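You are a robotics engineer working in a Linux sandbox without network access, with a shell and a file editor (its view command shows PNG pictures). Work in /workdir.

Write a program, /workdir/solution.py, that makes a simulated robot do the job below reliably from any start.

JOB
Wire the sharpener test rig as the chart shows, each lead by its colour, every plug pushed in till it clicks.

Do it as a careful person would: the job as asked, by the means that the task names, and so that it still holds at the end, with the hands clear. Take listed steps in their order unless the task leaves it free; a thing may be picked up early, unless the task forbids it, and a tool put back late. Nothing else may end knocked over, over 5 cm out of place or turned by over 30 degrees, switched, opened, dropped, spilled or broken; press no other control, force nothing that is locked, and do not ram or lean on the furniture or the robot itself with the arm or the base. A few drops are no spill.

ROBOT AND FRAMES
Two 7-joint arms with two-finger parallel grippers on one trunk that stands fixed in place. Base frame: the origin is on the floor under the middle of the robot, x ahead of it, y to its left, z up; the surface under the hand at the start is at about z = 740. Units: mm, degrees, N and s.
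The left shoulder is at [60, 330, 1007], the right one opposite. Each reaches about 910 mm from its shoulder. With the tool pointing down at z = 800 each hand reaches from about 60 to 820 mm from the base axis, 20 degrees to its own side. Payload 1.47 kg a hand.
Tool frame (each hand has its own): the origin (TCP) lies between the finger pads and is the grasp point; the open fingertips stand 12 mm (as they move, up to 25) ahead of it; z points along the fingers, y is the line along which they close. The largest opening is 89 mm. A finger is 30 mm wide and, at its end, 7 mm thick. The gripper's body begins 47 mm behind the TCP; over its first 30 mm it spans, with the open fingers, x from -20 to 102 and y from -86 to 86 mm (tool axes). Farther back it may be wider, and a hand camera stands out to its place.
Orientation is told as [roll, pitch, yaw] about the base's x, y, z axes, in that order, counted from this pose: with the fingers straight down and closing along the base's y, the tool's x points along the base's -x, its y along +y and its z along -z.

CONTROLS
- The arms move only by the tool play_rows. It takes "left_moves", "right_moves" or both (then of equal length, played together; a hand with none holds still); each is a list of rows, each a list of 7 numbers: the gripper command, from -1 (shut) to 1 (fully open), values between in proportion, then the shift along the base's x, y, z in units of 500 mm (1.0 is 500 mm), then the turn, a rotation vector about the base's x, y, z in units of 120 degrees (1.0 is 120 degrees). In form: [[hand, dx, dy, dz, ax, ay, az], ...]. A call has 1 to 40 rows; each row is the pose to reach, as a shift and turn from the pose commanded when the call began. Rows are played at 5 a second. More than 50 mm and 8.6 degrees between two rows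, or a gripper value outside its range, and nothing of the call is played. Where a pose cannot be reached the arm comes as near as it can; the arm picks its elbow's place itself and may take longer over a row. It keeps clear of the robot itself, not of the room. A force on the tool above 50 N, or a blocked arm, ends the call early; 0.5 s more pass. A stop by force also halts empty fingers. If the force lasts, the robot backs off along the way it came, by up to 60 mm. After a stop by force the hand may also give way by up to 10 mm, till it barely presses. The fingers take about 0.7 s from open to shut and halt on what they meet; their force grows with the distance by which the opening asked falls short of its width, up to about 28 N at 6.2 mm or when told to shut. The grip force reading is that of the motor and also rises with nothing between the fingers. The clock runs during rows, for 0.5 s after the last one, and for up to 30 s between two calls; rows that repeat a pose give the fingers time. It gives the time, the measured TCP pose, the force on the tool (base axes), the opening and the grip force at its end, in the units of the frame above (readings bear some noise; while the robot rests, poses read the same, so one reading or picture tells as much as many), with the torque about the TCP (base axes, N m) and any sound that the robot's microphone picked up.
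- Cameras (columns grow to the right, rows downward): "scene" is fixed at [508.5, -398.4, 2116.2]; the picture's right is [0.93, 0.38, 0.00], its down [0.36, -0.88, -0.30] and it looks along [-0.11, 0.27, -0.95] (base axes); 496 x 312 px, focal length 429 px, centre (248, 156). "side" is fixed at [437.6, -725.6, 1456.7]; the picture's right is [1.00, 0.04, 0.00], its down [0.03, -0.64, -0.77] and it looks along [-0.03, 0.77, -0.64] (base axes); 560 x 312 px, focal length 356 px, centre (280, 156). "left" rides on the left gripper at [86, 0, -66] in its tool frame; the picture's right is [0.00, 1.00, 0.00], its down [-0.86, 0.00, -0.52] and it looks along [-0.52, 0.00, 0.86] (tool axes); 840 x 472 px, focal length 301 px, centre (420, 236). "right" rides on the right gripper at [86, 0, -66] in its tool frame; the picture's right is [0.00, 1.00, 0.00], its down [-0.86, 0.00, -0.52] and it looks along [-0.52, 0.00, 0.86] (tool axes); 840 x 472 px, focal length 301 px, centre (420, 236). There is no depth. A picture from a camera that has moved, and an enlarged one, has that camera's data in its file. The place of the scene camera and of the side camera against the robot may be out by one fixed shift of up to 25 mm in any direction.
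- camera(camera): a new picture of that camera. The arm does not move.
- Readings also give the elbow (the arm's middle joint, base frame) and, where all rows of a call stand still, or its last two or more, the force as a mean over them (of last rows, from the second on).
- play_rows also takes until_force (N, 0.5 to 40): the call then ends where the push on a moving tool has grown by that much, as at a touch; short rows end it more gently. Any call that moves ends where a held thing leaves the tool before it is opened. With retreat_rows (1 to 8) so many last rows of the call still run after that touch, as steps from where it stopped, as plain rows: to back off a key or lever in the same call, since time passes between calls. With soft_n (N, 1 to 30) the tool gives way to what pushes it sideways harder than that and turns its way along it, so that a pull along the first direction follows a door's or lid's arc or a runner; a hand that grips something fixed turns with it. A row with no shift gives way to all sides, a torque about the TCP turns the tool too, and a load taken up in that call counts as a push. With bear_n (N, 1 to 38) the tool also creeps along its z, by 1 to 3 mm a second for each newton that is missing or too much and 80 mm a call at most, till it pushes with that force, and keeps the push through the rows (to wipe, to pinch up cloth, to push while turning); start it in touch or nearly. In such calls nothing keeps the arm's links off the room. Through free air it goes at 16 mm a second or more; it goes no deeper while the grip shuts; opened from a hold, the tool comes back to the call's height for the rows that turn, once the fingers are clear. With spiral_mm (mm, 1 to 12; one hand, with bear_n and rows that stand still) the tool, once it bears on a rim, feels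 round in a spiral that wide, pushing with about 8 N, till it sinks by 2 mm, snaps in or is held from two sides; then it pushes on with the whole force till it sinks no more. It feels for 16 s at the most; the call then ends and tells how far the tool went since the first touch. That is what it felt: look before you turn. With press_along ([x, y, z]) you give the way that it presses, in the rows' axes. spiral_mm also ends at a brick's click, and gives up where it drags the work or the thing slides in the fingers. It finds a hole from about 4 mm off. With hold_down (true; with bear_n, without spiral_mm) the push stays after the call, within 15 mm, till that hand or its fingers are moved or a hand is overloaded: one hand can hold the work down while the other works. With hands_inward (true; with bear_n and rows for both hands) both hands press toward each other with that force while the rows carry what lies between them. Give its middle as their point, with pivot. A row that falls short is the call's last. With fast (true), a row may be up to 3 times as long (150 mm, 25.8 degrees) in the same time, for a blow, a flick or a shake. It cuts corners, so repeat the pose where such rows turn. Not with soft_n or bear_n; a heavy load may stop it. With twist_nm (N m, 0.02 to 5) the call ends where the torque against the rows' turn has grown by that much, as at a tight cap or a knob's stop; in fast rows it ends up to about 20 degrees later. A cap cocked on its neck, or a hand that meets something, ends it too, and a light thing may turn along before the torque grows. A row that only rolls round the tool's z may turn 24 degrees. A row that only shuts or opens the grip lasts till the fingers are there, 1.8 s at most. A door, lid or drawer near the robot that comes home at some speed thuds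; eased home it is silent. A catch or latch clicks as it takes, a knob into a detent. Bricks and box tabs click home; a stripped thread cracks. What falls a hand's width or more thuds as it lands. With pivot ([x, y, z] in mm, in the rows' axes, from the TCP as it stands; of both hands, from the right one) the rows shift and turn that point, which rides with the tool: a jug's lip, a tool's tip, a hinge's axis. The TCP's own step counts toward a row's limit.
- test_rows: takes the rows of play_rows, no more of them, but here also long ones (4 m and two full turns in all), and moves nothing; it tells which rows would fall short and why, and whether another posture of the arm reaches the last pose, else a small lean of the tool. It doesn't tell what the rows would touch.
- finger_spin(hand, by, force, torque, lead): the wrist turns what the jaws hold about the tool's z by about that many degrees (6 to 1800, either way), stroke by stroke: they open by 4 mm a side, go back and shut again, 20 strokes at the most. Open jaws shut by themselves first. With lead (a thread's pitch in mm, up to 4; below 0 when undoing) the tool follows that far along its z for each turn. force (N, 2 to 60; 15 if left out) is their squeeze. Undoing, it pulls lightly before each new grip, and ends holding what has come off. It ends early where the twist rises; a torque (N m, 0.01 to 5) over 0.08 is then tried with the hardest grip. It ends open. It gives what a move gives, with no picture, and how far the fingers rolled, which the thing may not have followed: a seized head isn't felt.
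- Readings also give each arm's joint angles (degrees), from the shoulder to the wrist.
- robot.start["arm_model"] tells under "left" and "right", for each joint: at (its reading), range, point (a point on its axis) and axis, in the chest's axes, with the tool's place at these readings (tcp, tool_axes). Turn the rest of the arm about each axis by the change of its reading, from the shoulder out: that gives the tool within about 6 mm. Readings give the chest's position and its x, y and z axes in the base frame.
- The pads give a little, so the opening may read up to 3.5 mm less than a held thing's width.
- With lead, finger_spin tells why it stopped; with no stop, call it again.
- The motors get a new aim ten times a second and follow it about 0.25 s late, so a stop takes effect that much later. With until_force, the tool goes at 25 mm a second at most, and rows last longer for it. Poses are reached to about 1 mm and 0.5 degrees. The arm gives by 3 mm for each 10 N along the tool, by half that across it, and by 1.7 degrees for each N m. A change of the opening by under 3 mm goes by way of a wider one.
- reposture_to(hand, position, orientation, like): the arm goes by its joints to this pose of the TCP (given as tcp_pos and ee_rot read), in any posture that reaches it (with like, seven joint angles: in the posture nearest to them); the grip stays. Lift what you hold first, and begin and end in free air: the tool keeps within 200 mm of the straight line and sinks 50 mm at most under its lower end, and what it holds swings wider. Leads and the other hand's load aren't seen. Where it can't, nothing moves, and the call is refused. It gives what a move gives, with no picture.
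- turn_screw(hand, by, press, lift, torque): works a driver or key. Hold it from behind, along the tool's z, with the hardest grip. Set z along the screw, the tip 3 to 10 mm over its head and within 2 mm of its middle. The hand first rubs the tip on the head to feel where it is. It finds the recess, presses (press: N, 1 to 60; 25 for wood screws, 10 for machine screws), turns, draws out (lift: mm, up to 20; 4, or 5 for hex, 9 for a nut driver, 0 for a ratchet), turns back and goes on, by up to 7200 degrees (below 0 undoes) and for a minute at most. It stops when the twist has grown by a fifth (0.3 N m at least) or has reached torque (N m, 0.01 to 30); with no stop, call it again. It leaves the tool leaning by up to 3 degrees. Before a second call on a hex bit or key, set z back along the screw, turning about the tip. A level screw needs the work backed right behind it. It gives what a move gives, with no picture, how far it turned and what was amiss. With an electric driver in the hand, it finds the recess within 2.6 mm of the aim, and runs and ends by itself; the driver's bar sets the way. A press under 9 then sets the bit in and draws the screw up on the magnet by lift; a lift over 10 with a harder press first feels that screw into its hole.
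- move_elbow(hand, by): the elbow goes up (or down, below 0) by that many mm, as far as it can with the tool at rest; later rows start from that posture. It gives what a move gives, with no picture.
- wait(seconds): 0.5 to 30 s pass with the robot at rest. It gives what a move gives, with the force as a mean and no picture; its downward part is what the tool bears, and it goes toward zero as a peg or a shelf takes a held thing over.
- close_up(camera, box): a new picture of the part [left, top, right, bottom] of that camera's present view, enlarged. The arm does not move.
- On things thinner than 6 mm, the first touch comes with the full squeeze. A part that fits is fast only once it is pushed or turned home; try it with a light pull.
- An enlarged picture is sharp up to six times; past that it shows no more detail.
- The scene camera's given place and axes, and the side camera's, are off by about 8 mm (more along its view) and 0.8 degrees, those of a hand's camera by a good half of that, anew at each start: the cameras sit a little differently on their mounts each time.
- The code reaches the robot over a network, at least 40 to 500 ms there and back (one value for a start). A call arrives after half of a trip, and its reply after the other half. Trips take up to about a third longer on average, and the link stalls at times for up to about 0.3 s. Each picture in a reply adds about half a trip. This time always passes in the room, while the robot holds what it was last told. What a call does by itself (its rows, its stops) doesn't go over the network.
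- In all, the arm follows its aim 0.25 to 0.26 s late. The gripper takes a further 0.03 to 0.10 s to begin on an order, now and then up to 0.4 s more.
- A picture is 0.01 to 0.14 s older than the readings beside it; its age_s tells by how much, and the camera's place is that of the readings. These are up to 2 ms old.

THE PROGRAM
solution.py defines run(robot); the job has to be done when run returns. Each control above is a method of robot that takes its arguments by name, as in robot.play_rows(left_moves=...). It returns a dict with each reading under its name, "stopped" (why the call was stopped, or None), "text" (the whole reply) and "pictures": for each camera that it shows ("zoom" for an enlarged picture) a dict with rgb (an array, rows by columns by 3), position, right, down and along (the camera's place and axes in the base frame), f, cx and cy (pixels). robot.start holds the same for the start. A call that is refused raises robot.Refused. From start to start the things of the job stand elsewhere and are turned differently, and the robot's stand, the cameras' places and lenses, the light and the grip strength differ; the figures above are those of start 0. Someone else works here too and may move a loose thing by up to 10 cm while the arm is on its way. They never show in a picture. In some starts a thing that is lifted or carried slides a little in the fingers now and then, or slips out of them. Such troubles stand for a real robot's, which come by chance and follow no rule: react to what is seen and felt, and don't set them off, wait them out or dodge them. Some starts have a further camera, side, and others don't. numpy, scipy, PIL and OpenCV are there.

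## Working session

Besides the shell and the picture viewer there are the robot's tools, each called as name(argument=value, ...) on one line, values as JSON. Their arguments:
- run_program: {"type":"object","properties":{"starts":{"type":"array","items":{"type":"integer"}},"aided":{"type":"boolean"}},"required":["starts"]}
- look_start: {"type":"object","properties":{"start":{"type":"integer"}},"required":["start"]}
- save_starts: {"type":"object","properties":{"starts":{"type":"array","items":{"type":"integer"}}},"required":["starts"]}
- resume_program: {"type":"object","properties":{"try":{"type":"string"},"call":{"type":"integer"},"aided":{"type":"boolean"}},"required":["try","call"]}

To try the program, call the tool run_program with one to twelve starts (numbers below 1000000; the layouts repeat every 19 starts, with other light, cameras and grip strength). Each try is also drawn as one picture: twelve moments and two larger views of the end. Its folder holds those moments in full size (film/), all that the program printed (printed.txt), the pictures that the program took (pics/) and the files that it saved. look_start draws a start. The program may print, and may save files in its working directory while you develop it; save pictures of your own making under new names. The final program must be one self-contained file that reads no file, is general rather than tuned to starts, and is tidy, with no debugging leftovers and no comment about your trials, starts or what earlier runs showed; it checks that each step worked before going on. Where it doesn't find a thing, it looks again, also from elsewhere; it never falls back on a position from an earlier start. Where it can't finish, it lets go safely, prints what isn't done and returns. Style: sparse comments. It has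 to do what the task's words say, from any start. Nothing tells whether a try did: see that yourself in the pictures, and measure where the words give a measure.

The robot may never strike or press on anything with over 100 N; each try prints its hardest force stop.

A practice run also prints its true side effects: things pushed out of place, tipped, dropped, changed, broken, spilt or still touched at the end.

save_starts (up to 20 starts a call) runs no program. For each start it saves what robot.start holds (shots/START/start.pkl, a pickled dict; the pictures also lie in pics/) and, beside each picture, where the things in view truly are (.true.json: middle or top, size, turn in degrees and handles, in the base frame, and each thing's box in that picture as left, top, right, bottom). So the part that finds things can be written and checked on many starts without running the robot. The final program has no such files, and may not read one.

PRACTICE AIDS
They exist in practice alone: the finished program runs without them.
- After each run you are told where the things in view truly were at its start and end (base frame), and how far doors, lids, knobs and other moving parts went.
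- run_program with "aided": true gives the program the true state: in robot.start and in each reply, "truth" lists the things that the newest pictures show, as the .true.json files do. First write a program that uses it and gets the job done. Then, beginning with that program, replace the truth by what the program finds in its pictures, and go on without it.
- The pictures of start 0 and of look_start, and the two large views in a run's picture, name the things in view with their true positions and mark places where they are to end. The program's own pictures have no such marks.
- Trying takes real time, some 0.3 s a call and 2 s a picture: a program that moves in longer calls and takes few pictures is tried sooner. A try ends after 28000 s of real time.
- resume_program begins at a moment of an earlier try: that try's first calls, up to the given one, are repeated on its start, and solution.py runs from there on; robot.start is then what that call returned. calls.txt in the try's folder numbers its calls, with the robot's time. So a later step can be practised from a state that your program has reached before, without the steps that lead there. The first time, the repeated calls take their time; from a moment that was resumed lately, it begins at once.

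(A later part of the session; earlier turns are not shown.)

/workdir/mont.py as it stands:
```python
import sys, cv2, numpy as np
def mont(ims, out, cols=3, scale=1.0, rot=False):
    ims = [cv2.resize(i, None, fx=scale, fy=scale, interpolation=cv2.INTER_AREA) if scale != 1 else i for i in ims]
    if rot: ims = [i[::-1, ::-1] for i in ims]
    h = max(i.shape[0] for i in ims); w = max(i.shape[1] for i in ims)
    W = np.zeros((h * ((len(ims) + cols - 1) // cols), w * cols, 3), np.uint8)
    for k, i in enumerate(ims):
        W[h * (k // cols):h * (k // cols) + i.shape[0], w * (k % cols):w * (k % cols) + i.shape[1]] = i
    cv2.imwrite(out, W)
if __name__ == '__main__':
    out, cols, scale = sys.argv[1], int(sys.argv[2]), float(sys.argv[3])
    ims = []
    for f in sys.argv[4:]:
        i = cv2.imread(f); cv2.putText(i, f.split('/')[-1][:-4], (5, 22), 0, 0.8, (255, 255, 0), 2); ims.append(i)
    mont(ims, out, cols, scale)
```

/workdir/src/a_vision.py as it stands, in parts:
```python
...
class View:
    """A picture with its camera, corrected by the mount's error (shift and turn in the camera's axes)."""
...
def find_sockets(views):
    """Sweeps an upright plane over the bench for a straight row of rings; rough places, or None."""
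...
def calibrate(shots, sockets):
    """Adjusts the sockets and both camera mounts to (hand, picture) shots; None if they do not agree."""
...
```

```bash
cd /workdir; cut -c1-220 runs/011_start0/printed.txt | head -170
```

```text
13s #13 survey  -> None | at [ 383.7 -183.9 1060.5   32.1    0.3] w 88.8 F [-0.4  0.4 -0.4]
13s #14 read_chart  -> None | at [ 383.7 -183.9 1060.5   32.1    0.3] w 88.8 F [-0.4  0.4 -0.4]
     found red [<[454.6  23.2 747. ] y11 p0.2>, <[473.6 -85.2 747.3] y11 p0.5>] [0.99, 0.99]
     found yellow [<[379.3 248.  746. ] y36 p-1.1>, <[444.2 158.9 746.5] y35 p-0.2>] [0.98, 0.97]
     found green [<[ 425.5 -201.8  748.1] y-24 p-1.0>, <[ 370.7 -294.1  747.9] y-30 p-0.3>] [0.99, 0.99]
     found blue [<[390.  -38.5 747.2] y22 p-0.2>, <[ 429.6 -140.3  747.5] y20 p1.0>] [0.99, 0.99]
--- 24s #19 home [] out {} 2 views
       Move(183 right s4 <[444.2 158.9 746.5] y35 p-0.2> grip [435.6 152.8 768.3  14.   35.4] spot None)
       Move(192 right s3 <[ 425.5 -201.8  748.1] y-24 p-1.0> grip [ 415.9 -197.4  770.    14.   -24.4] spot None)
       Move(203 left s4 <[444.2 158.9 746.5] y35 p-0.2> grip [435.6 152.8 768.3  14.   35.4] spot None)
       Move(223 right s7 <[ 429.6 -140.3  747.5] y20 p1.0> grip [ 419.7 -143.9  769.3   14.    20. ] spot None)
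29s #21 approach [Move(183 right s4 <[444.2 158.9 746.5] y35 p-0.2> grip [435.6 152.8 768.3  14.   35.4] spot None)] -> True | at [435.8 152.5 998.9  13.8  35.2] w 88.8 F [-0.4  0.  -0.7]
36s #26 take_hold  -> True | at [435.8 152.8 768.3  14.   36. ] w 14.0 F [0.  0.1 0.3]
40s #27 carry  -> True | at [456.  -30.4 808.7  14.    0.2] w 14.0 F [0.6 0.3 0.5]
40s #28 held_plug  -> <[472.1 -30.5 783.7] y0 p4.4> | at [456.  -30.4 808.7  14.    0.2] w 14.0 F [0.6 0.3 0.5]
44s #29 enter  -> [494.3 -30.2 807.7  13.   -0.1] | at [476.5 -29.8 807.   12.8  -0.4] w 14.0 F [0.9 0.5 0.5]
        #31 play_rows {'heard': 'snap'}
49s #32 push_home  -> True | at [501.6 -30.  805.8  12.7  -0.2] w 14.0 F [ 1.1  0.4 -2. ]
     found red [<[454.5  23.1 746.8] y11 p0.3>, <[473.7 -85.3 747. ] y11 p0.7>] [0.99, 0.99]
     found yellow [<[378.8 197.7 746.8] y70 p0.6>] [0.98]
     found green [<[ 425.9 -202.1  747.6] y-24 p-1.0>, <[ 370.9 -294.6  747.1] y-29 p0.4>] [0.99, 0.99]
     found blue [<[389.9 -38.6 747.3] y22 p0.7>, <[ 429.6 -140.4  747.2] y20 p0.4>] [0.99, 0.99]
--- 56s #38 home [4] out {4: 1.0} 2 views
       Move(37 left s1 <[378.8 197.7 746.8] y70 p0.6> grip [375.1 187.8 768.6  14.   69.6] spot None)
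       Move(153 right s1 <[378.8 197.7 746.8] y70 p0.6> grip [375.1 187.8 768.6  14.   69.6] spot None)
       Move(192 right s3 <[ 425.9 -202.1  747.6] y-24 p-1.0> grip [ 416.3 -197.7  769.5   14.   -24.5] spot None)
       Move(223 right s7 <[ 429.6 -140.4  747.2] y20 p0.4> grip [ 419.7 -144.   769.    14.    19.8] spot None)
66s #41 approach [Move(37 left s1 <[378.8 197.7 746.8] y70 p0.6> grip [375.1 187.8 768.6  14.   69.6] spot None)] -> True | at [375.3 188.1 999.8  14.1  69.9] w 88.6 F [-0.2 -0.4  0.7]
73s #46 take_hold  -> True | at [374.8 188.3 769.1  14.   68.4] w 13.9 F [0.2 1.  0.4]
77s #47 carry  -> True | at [455.3 189.7 806.8  14.   -0. ] w 14.0 F [-0.5  0.3  0.4]
77s #48 held_plug  -> <[466.2 189.1 784.9] y0 p-0.3> | at [455.3 189.7 806.8  14.   -0. ] w 14.0 F [-0.5  0.3  0.4]
81s #49 enter  -> [499.2 190.4 806.9  14.3  -0.1] | at [480.1 190.4 807.2  13.9  -0.6] w 13.6 F [-2.5 -1.3  1.4]
        #50 play_rows {'heard': 'snap'}
84s #51 push_home  -> True | at [499.6 190.4 806.4  13.9  -0.4] w 13.6 F [-0.9 -1.7 -2.6]
     found red [<[454.3  23.2 747.8] y10 p0.9>, <[473.7 -84.9 747.9] y10 p0.1>] [0.99, 0.99]
     found green [<[ 425.7 -201.7  748.1] y-26 p-2.0>, <[ 371.2 -294.4  747. ] y-30 p-0.0>] [0.99, 0.99]
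     found blue [<[389.9 -38.5 747.5] y22 p0.3>, <[ 429.6 -140.2  747.6] y20 p0.2>] [0.99, 0.99]
--- 91s #57 home [1, 4] out {1: -0.2, 4: 1.2} 2 views
       Move(208 left s3 <[ 425.7 -201.7  748.1] y-26 p-2.0> grip [ 416.3 -197.1  770.1   14.   -25.8] spot None)
       Move(222 right s3 <[ 425.7 -201.7  748.1] y-26 p-2.0> grip [ 416.3 -197.1  770.1   14.   -25.8] spot None)
       Move(253 right s7 <[ 429.6 -140.2  747.6] y20 p0.2> grip [ 419.6 -143.7  769.4   14.    19.5] spot None)
       Move(257 left s0 <[454.3  23.2 747.8] y10 p0.9> grip [443.9  21.3 769.5  14.   10.3] spot None)
95s #59 approach [Move(208 left s3 <[ 425.7 -201.7  748.1] y-26 p-2.0> grip [ 416.3 -197.1  770.1   14.   -25.8] spot None)] -> True | at [ 416.5 -196.9  999.9   13.9  -25.9] w 19.5 F [ 0.1  0.5 -0.2]
102s #64 take_hold  -> True | at [ 415.1 -197.8  768.4   14.3  -24.1] w 14.0 F [ 0.4 -0.3  0. ]
106s #65 carry  -> True | at [457.5  30.3 806.2  14.    0. ] w 14.0 F [-0.2  0.   0. ]
106s #66 held_plug  -> <[477.8  29.9 779.7] y-1 p5.2> | at [457.5  30.3 806.2  14.    0. ] w 14.0 F [-0.2  0.   0. ]
110s #67 enter  -> [490.1  30.4 808.6  13.   -0.1] | at [470.2  29.2 808.8  12.8  -0.3] w 13.5 F [ 0.6 -0.5  0.1]
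        #69 play_rows {'heard': 'snap'}
114s #70 push_home  -> True | at [500.   29.7 806.5  12.4  -0.2] w 13.7 F [-2.4  1.4 -2.8]
     found red [<[458.5  19.1 739.7] y13 p-0.7>, <[474.4 -85.4 746.5] y10 p0.7>] [0.87, 0.99]
     found green [<[ 362.9 -229.   746.5] y-76 p-0.0>] [0.99]
     found blue [<[390.3 -38.3 746.4] y23 p0.3>, <[ 430.3 -138.8  746.2] y18 p0.3>] [0.98, 0.99]
--- 122s #76 home [1, 3, 4] out {1: -0.2, 3: 0.8, 4: 0.6} 2 views
       Move(58 right s6 <[ 362.9 -229.   746.5] y-76 p-0.0> grip [ 360.4 -218.8  768.4   14.   -76.2] spot None)
       Move(169 left s6 <[ 362.9 -229.   746.5] y-76 p-0.0> grip [ 360.4 -218.8  768.4   14.   -76.2] spot None)
       Move(253 right s7 <[ 430.3 -138.8  746.2] y18 p0.3> grip [ 420.3 -142.2  768.    14.    18.4] spot None)
       Move(531 left s2 <[474.4 -85.4 746.5] y10 p0.7> grip [464.  -87.3 768.3  14.   10.2] spot None)
132s #79 approach [Move(58 right s6 <[ 362.9 -229.   746.5] y-76 p-0.0> grip [ 360.4 -218.8  768.4   14.   -76.2] spot None)] -> True | at [ 360.2 -218.8 1000.1   13.9  -76.2] w 19.8 F [-0.3 -0.5  0.4]
139s #84 take_hold  -> True | at [ 360.5 -218.3  768.5   14.1  -76.4] w 13.7 F [-0.2  0.3  0.5]
143s #85 carry  -> True | at [ 456.1 -195.6  807.5   14.2    0.1] w 13.7 F [ 0.   0.4 -1. ]
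143s #86 held_plug  -> <[ 472.  -195.5  782.2] y0 p3.4> | at [ 456.1 -195.6  807.5   14.2    0.1] w 13.7 F [ 0.   0.4 -1. ]
147s #87 enter  -> [ 494.1 -195.5  808.9   13.    -0.1] | at [ 473.8 -195.   808.7   12.4    0.1] w 13.7 F [-2.  -0.6 -3.4]
        #89 play_rows {'heard': 'snap'}
152s #90 push_home  -> True | at [ 500.9 -195.2  808.    12.6   -0. ] w 13.5 F [ 3.2  0.7 -7.9]
     found red [<[454.   23.4 746.8] y11 p-2.7>, <[473.8 -85.3 747.3] y10 p0.7>] [0.88, 0.99]
     found blue [<[392.2 -38.1 747.2] y39 p0.4>, <[ 488.3 -117.8  749.1] y30 p-5.1>] [0.97, 0.97]
--- 160s #96 home [1, 3, 4, 6] out {1: -0.3, 3: 1.6, 4: 1.3, 6: 1.6} 2 views
       Move(241 right s7 <[ 488.3 -117.8  749.1] y30 p-5.1> grip [ 479.2 -123.   771.3   14.    29.9] spot None)
       Move(539 right s2 <[473.8 -85.3 747.3] y10 p0.7> grip [463.5 -87.2 769.1  14.   10.3] spot None)
       Move(553 left s2 <[473.8 -85.3 747.3] y10 p0.7> grip [463.5 -87.2 769.1  14.   10.3] spot None)
       Move(1509 left s0 <[454.   23.4 746.8] y11 p-2.7> grip [443.7  21.4 768.8  14.   11.1] spot None)
164s #98 approach [Move(241 right s7 <[ 488.3 -117.8  749.1] y30 p-5.1> grip [ 479.2 -123.   771.3   14.    29.9] spot None)] -> True | at [ 479.4 -122.8  999.5   14.1   30. ] w 19.7 F [ 0.2 -0.2  0. ]
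171s #103 take_hold  -> True | at [ 479.5 -123.   771.    14.1   29.8] w 14.1 F [-0.4  1.2  0.8]
175s #104 carry  -> True | at [ 454.6 -309.6  807.3   13.9    0.1] w 14.1 F [ 0.1  0.8 -0.9]
175s #105 held_plug  -> <[ 468.3 -309.6  783.7] y0 p-8.1> | at [ 454.6 -309.6  807.3   13.9    0.1] w 14.1 F [ 0.1  0.8 -0.9]
179s #106 enter  -> [ 492.5 -310.4  806.5   22.    -0.1] | at [ 475.1 -310.6  806.    21.7   -0.2] w 14.1 F [-1.1  1.7 -1.2]
        #108 play_rows {'heard': 'snap'}
184s #109 push_home  -> True | at [ 501.9 -310.1  802.3   21.6   -0. ] w 14.1 F [  4.6   5.1 -10.5]
     found red [<[454.   23.6 746.5] y11 p-1.5>, <[474.  -85.2 746.8] y10 p0.1>] [0.88, 0.99]
     found blue [<[379.3 -85.7 746.7] y58 p-3.9>] [0.97]
     found red [<[454.   23.3 747.1] y10 p0.5>, <[474.  -85.2 747.1] y10 p0.5>] [0.88, 0.99]
     found blue [<[379.3 -85.8 747. ] y58 p-1.8>] [0.97]
--- 204s #120 home [1, 3, 4, 6, 7] out {1: -0.1, 3: 1.1, 4: 1.2, 6: 0.9, 7: 0.9} 4 views
       Move(523 left s2 <[474.  -85.2 747.1] y10 p0.5> grip [463.6 -87.1 768.9  14.   10.3] spot None)
       Move(569 right s2 <[474.  -85.2 747.1] y10 p0.5> grip [463.6 -87.1 768.9  14.   10.3] spot None)
       Move(624 left s2 <[474.  -85.2 747.1] y10 p0.5> grip [439.7 -92.  766.1   0.   13.3] spot <[404.2 225.8 747.1] y-0 p0.0>)
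       Move(634 left s5 <[379.3 -85.8 747. ] y58 p-1.8> grip [ 358.1 -125.3  766.1    0.    66.8] spot <[ 397.5 -224.1  747.1] y-0 p0.0>)
217s #122 approach [Move(523 left s2 <[474.  -85.2 747.1] y10 p0.5> grip [463.6 -87.1 768.9  14.   10.3] spot None)] -> True | at [ 463.3  -87.2 1000.4   14.1   10.3] w 19.4 F [ 1.   0.2 -0.6]
224s #127 take_hold  -> True | at [464.  -87.1 768.6  14.   10.3] w 13.7 F [-1.   0.7  0.6]
228s #128 carry  -> True | at [457.9 130.3 808.3  14.3   0.4] w 13.7 F [-0.5 -0.9 -0.2]
228s #129 held_plug  -> <[470.8 129.2 785.1] y0 p1.9> | at [457.9 130.3 808.3  14.3   0.4] w 13.7 F [-0.5 -0.9 -0.2]
231s #130 enter  -> [497.7 131.2 808.1  13.   -0.1] | at [477.8 130.4 807.4  12.8  -0.1] w 13.7 F [-0.6 -1.8  1. ]
        #132 play_rows {'heard': 'snap'}
237s #133 push_home  -> True | at [503.2 130.2 804.   12.1  -0.4] w 13.7 F [ 1.7 -2.6 -6.6]
     found red [<[366.4 102.2 747.3] y73 p-0.5>] [0.99]
     found blue [<[393.   -4.  750.9] y97 p-0.3>] [0.98]
--- 245s #139 home [1, 2, 3, 4, 6, 7] out {1: -0.3, 2: -0.4, 3: 0.6, 4: 0.6, 6: 0.4, 7: 0.6} 2 views
       Move(45 left s0 <[366.4 102.2 747.3] y73 p-0.5> grip [363.3  92.1 769.2  14.   72.9] spot None)
       Move(286 right s0 <[366.4 102.2 747.3] y73 p-0.5> grip [363.3  92.1 769.2  14.   72.9] spot None)
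       Move(1273 left s5 <[393.   -4.  750.9] y97 p-0.3> grip [394.2 -14.5 772.7  14.   96.8] spot None)
250s #141 approach [Move(45 left s0 <[366.4 102.2 747.3] y73 p-0.5> grip [363.3  92.1 769.2  14.   72.9] spot None)] -> True | at [363.   92.1 999.5  14.   73.1] w 19.8 F [ 0.4 -0.8 -0.3]
257s #146 take_hold  -> True | at [363.7  92.9 769.4  13.9  72.1] w 13.7 F [-0.4  0.4 -0.3]
261s #147 carry  -> True | at [457.3 289.9 806.8  13.9   0.5] w 13.7 F [-1.2 -2.5 -0.4]
261s #148 held_plug  -> None | at [457.3 289.9 806.8  13.9   0.5] w 13.7 F [-1.2 -2.5 -0.4]
261s #148 enter  -> None | at [457.3 289.9 806.8  13.9   0.5] w 13.7 F [-1.2 -2.5 -0.4]
271s #152 set_down  -> False | at [393.5 289.1 997.9  13.9  -0.5] w 19.5 F [-0.1  0.3 -0.4]
     found red [<[406.5 266.9 747.5] y14 p0.6>] [0.88]
     found blue [<[405.7 -60.8 748.4] y72 p-0.2>] [0.99]
--- 275s #156 home [1, 2, 3, 4, 6, 7] out {1: -0.2, 2: -0.4, 3: 0.4, 4: 0.8, 6: 0.5, 7: 0.5} 2 views
       Move(20 left s5 <[405.7 -60.8 748.4] y72 p-0.2> grip [402.4 -70.8 770.3  14.   71.8] spot None)
       Move(45 left s0 <[406.5 266.9 747.5] y14 p0.6> grip [396.2 264.5 769.4  14.   13.5] spot None)
       Move(170 right s0 <[406.5 266.9 747.5] y14 p0.6> grip [396.2 264.5 769.4  14.   13.5] spot None)
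280s #158 approach [Move(20 left s5 <[405.7 -60.8 748.4] y72 p-0.2> grip [402.4 -70.8 770.3  14.   71.8] spot None)] -> True | at [401.9 -71.1 999.7  14.   71.8] w 19.5 F [-0.4 -0.6  0.7]
286s #163 take_hold  -> True | at [403.  -69.5 769.3  13.9  71.2] w 13.7 F [ 0.4 -0.3 -0.6]
290s #164 carry  -> True | at [ 457.  -134.6  806.6   14.2    0.4] w 13.7 F [-1.1  0.2  0.2]
290s #165 held_plug  -> <[ 470.5 -134.7  782.1] y1 p3.2> | at [ 457.  -134.6  806.6   14.2    0.4] w 13.7 F [-1.1  0.2  0.2]
294s #166 enter  -> [ 496.8 -135.6  808.1   13.    -0.1] | at [ 477.8 -135.8  807.6   13.1   -0. ] w 13.7 F [-0.7 -0.4  0.7]
        #168 play_rows {'heard': 'snap'}
299s #169 push_home  -> True | at [ 501.4 -135.4  806.    12.3   -0.1] w 13.7 F [-3.9 -0.1  0. ]
     found red [<[406.7 266.8 747.3] y14 p0.0>] [0.88]
--- 307s #175 home [1, 2, 3, 4, 5, 6, 7] out {1: -0.2, 2: -0.2, 3: 0.6, 4: 0.8, 5: 0.9, 6: 0.7, 7: 0.5} 2 views
       Move(45 left s0 <[406.7 266.8 747.3] y14 p0.0> grip [396.4 264.3 769.2  14.   13.8] spot None)
       Move(170 right s0 <[406.7 266.8 747.3] y14 p0.0> grip [396.4 264.3 769.2  14.   13.8] spot None)
310s #177 approach [Move(45 left s0 <[406.7 266.8 747.3] y14 p0.0> grip [396.4 264.3 769.2  14.   13.8] spot None)] -> True | at [ 396.5  264.7 1000.    14.1   13.9] w 19.6 F [-0.6 -0.4  0.2]
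316s #182 take_hold  -> True | at [395.7 264.7 770.1  14.   13.3] w 14.1 F [ 1.   1.3 -0.1]
319s #183 carry  -> True | at [457.2 290.7 806.8  13.8   0. ] w 14.1 F [ 0.3 -1.   0. ]
319s #184 held_plug  -> None | at [457.2 290.7 806.8  13.8   0. ] w 14.1 F [ 0.3 -1.   0. ]
319s #184 enter  -> None | at [457.2 290.7 806.8  13.8   0. ] w 14.1 F [ 0.3 -1.   0. ]
328s #188 set_down  -> False | at [393.1 289.2 999.7  14.1  -0.3] w 19.7 F [-0.8  0.3  1.4]
     found red [<[441.1 257.6 747.4] y-8 p1.1>] [0.93]
--- 333s #192 home [1, 2, 3, 4, 5, 6, 7] out {1: -0.6, 2: -0.5, 3: 0.2, 4: 0.7, 5: 0.6, 6: 0.3, 7: 0.4} 2 views
       Move(53 left s0 <[441.1 257.6 747.4] y-8 p1.1> grip [430.7 259.2 769.2  14.   -8.3] spot None)
       Move(170 right s0 <[441.1 257.6 747.4] y-8 p1.1> grip [430.7 259.2 769.2  14.   -8.3] spot None)
336s #194 approach [Move(53 left s0 <[441.1 257.6 747.4] y-8 p1.1> grip [430.7 259.2 769.2  14.   -8.3] spot None)] -> True | at [430.1 258.9 999.6  14.   -8.2] w 19.7 F [-0.4  0.   0. ]
343s #199 take_hold  -> True | at [432.9 259.2 769.8  14.2  -9.2] w 13.8 F [-0.4  0.4 -0.5]
345s #200 carry  -> True | at [458.2 290.5 806.9  14.    0.3] w 13.8 F [-0.8 -0.4  1. ]
345s #201 held_plug  -> None | at [458.2 290.5 806.9  14.    0.3] w 13.8 F [-0.8 -0.4  1. ]
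345s #201 enter  -> None | at [458.2 290.5 806.9  14.    0.3] w 13.8 F [-0.8 -0.4  1. ]
355s #205 set_down  -> False | at [394.2 289.  999.4  14.1  -0.5] w 19.7 F [-0.3 -1.1 -0.3]
     found red [<[438.4 259.  747.4] y-8 p1.1>] [0.93]
--- 360s #209 home [1, 2, 3, 4, 5, 6, 7] out {1: -0.2, 2: -0.4, 3: 0.4, 4: 0.9, 5: 0.9, 6: 0.7, 7: 0.7} 2 views
       Move(351 left s0 <[438.4 259.  747.4] y-8 p1.1> grip [428.  260.4 769.2  14.   -7.7] spot None)
       Move(470 right s0 <[438.4 259.  747.4] y-8 p1.1> grip [428.  260.4 769.2  14.   -7.7] spot None)
363s #211 approach [Move(351 left s0 <[438.4 259.  747.4] y-8 p1.1> grip [428.  260.4 769.2  14.   -7.7] spot None)] -> True | at [428.1 260.4 999.7  14.1  -8. ] w 19.7 F [0.7 1.  0.2]
370s #216 take_hold  -> True | at [430.6 259.6 768.6  14.4  -8.7] w 13.7 F [-0.8  0.   0. ]
373s #217 carry  -> True | at [456.9 289.6 806.9  14.   -0.2] w 13.7 F [-0.3 -1.2 -0.4]
373s #218 held_plug  -> None | at [456.9 289.6 806.9  14.   -0.2] w 13.7 F [-0.3 -1.2 -0.4]
373s #218 enter  -> None | at [456.9 289.6 806.9  14.   -0.2] w 13.7 F [-0.3 -1.2 -0.4]
383s #222 set_down  -> False | at [393.2 289.5 998.1  13.7   0.1] w 19.8 F [-0.7 -0.2 -1. ]
     found red [<[407.6 266.6 748. ] y6 p1.7>] [0.87]
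--- 387s #226 home [1, 2, 3, 4, 5, 6, 7] out {1: 0.1, 2: -0.1, 3: 0.9, 4: 1.0, 5: 0.9, 6: 0.6, 7: 0.7} 2 views
       Move(345 left s0 <[407.6 266.6 748. ] y6 p1.7> grip [397.1 265.5 769.7  14.    6.3] spot None)
       Move(470 right s0 <[407.6 266.6 748. ] y6 p1.7> grip [397.1 265.5 769.7  14.    6.3] spot None)
391s #228 approach [Move(345 left s0 <[407.6 266.6 748. ] y6 p1.7> grip [397.1 265.5 769.7  14.    6.3] spot None)] -> True | at [396.8 265.1 999.4  14.1   6.5] w 19.8 F [ 0.  -0.9 -0.2]
398s #233 take_hold  -> True | at [401.  266.2 768.5  14.1   5.6] w 13.8 F [-0.5  0.6 -0.1]
400s #234 carry  -> True | at [457.4 291.1 806.3  14.    0.3] w 13.8 F [-0.1  0.  -0.3]
400s #235 held_plug  -> None | at [457.4 291.1 806.3  14.    0.3] w 13.8 F [-0.1  0.  -0.3]
400s #235 enter  -> None | at [457.4 291.1 806.3  14.    0.3] w 13.8 F [-0.1  0.  -0.3]
        #239 play_rows {'heard': 'thud'}
411s #239 set_down  -> False | at [393.  288.9 999.9  13.8  -0.1] w 19.2 F [ 0.  -0.3 -0.1]
     found red [<[477.1 257.5 747.3] y-19 p1.1>] [0.91]
--- 415s #243 home [1, 2, 3, 4, 5, 6, 7] out {1: -0.3, 2: -0.3, 3: 0.5, 4: 0.7, 5: 0.7, 6: 0.4, 7: 0.5} 2 views
       Move(89 left s0 <[477.1 257.5 747.3] y-19 p1.1> grip [467.1 261.  769.1  14.  -19.4] spot None)
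       Move(170 right s0 <[477.1 257.5 747.3] y-19 p1.1> grip [467.1 261.  769.1  14.  -19.4] spot None)
419s #245 approach [Move(89 left s0 <[477.1 257.5 747.3] y-19 p1.1> grip [467.1 261.  769.1  14.  -19.4] spot None)] -> True | at [466.8 260.6 999.3  14.  -19.2] w 19.2 F [ 1.1 -0.7  1.1]
425s #250 take_hold  -> True | at [467.8 260.1 768.5  14.  -19.9] w 14.0 F [ 0.9  0.5 -0.3]
428s #251 carry  -> True | at [456.3 289.9 807.2  14.1  -0.1] w 14.0 F [-0.9 -1.   0. ]
428s #252 held_plug  -> None | at [456.3 289.9 807.2  14.1  -0.1] w 14.0 F [-0.9 -1.   0. ]
428s #252 enter  -> None | at [456.3 289.9 807.2  14.1  -0.1] w 14.0 F [-0.9 -1.   0. ]
        #254 play_rows {'stopped': "stopped in row 4 (left hand): the force on the tool changed by as much as was asked; the commanded pose now lies on the row's line, as far along as the tool got"}
```

```bash
cd /workdir; cat > t16.py <<'E'
import pickle, sys, numpy as np
exec(open('src/a_vision.py').read())
np.set_printoptions(precision=1, suppress=True, linewidth=200)
start, log = pickle.load(open(sys.argv[1]+'/log.pkl','rb'))
shots=[(kw['camera'], r['pictures'][kw['camera']]) for n,kw,r,t in log[:13] if n=='camera']
s=find_sockets([View(p) for _,p in shots[:2]])
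print(s)
r=calibrate(shots,s); print(r and r[0].sockets, r and r[1])
E
python3 t16.py runs/011_start2; ls runs/011_start0/pics | grep zoom | tr '\n' ' '; python3 mont.py v/a.png 2 1 runs/011_start2/pics/003_left.png runs/011_start2/pics/004_right.png runs/011_start2/pics/007_left.png runs/011_start2/pics/008_right.png
```

```text
[[ 540.  202.  785.]
 [ 540.  140.  785.]
 [ 530.  119.  785.]
 [ 540.   38.  785.]
 [ 530.   17.  785.]
 [ 530.  -44.  785.]
 [ 530. -151.  785.]
 [ 530. -212.  785.]]
[[ 525.5  189.7  784.6]
 [ 525.4  129.7  784.7]
 [ 525.4  129.7  784.7]
 [ 525.3   29.7  784.6]
 [ 525.3   29.7  784.6]
 [ 525.5  -30.2  784.6]
 [ 525.5 -135.4  784.6]
 [ 525.5 -195.5  784.6]] {'left': array([ 9.2, -5.2,  2.9, -0.1, -0. , -0. ]), 'right': array([-1.3, -5.5,  0.7,  0.6,  0.2, -0.2])}
016_zoom.json 016_zoom.png 033_zoom.json 033_zoom.png 059_zoom.json 059_zoom.png 081_zoom.json 081_zoom.png 106_zoom.json 106_zoom.png 128_zoom.json 128_zoom.png 155_zoom.json 155_zoom.png 177_zoom.json 177_zoom.png 196_zoom.json 196_zoom.png 216_zoom.json 216_zoom.png 235_zoom.json 235_zoom.png 253_zoom.json 253_zoom.png 271_zoom.json 271_zoom.png 290_zoom.json 290_zoom.png 308_zoom.json 308_zoom.png 311_zoom.json 311_zoom.png 
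```

View /workdir/v/a.png

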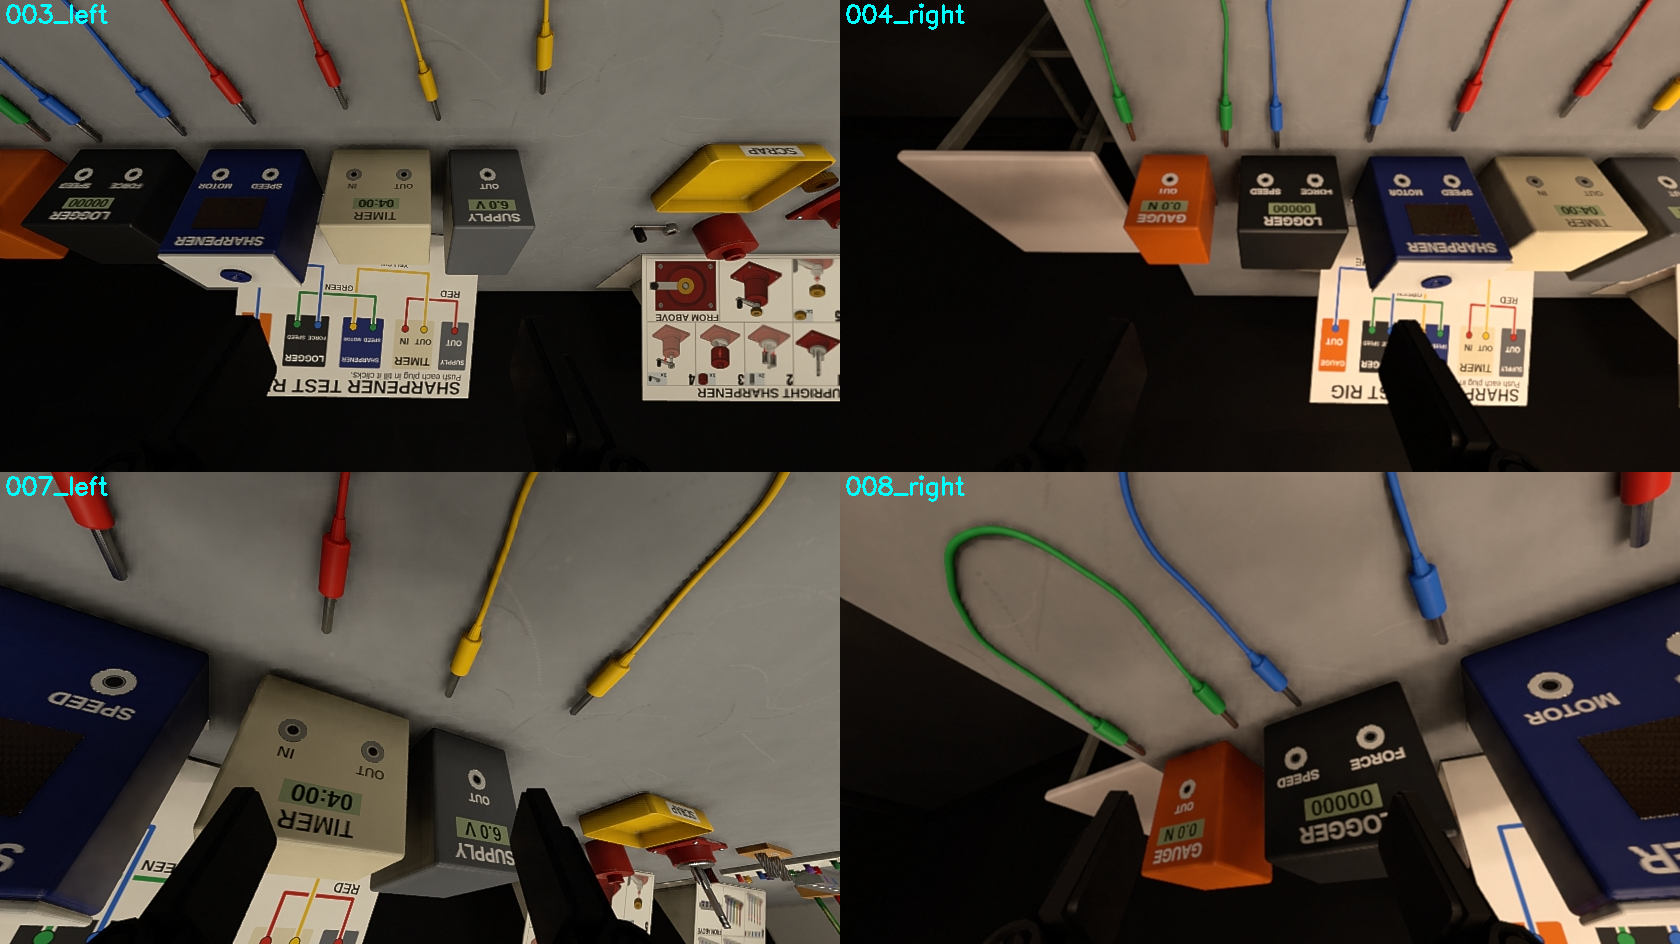

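```bash
cd /workdir; cd runs/011_start0/pics; python3 ../../../mont.py ../../../v/a.png 3 0.6 155_zoom.png 177_zoom.png 196_zoom.png 216_zoom.png 235_zoom.png 253_zoom.png 271_zoom.png 290_zoom.png ../../011_start2/pics/03?_zoom.png
```

```text
(no output)
```

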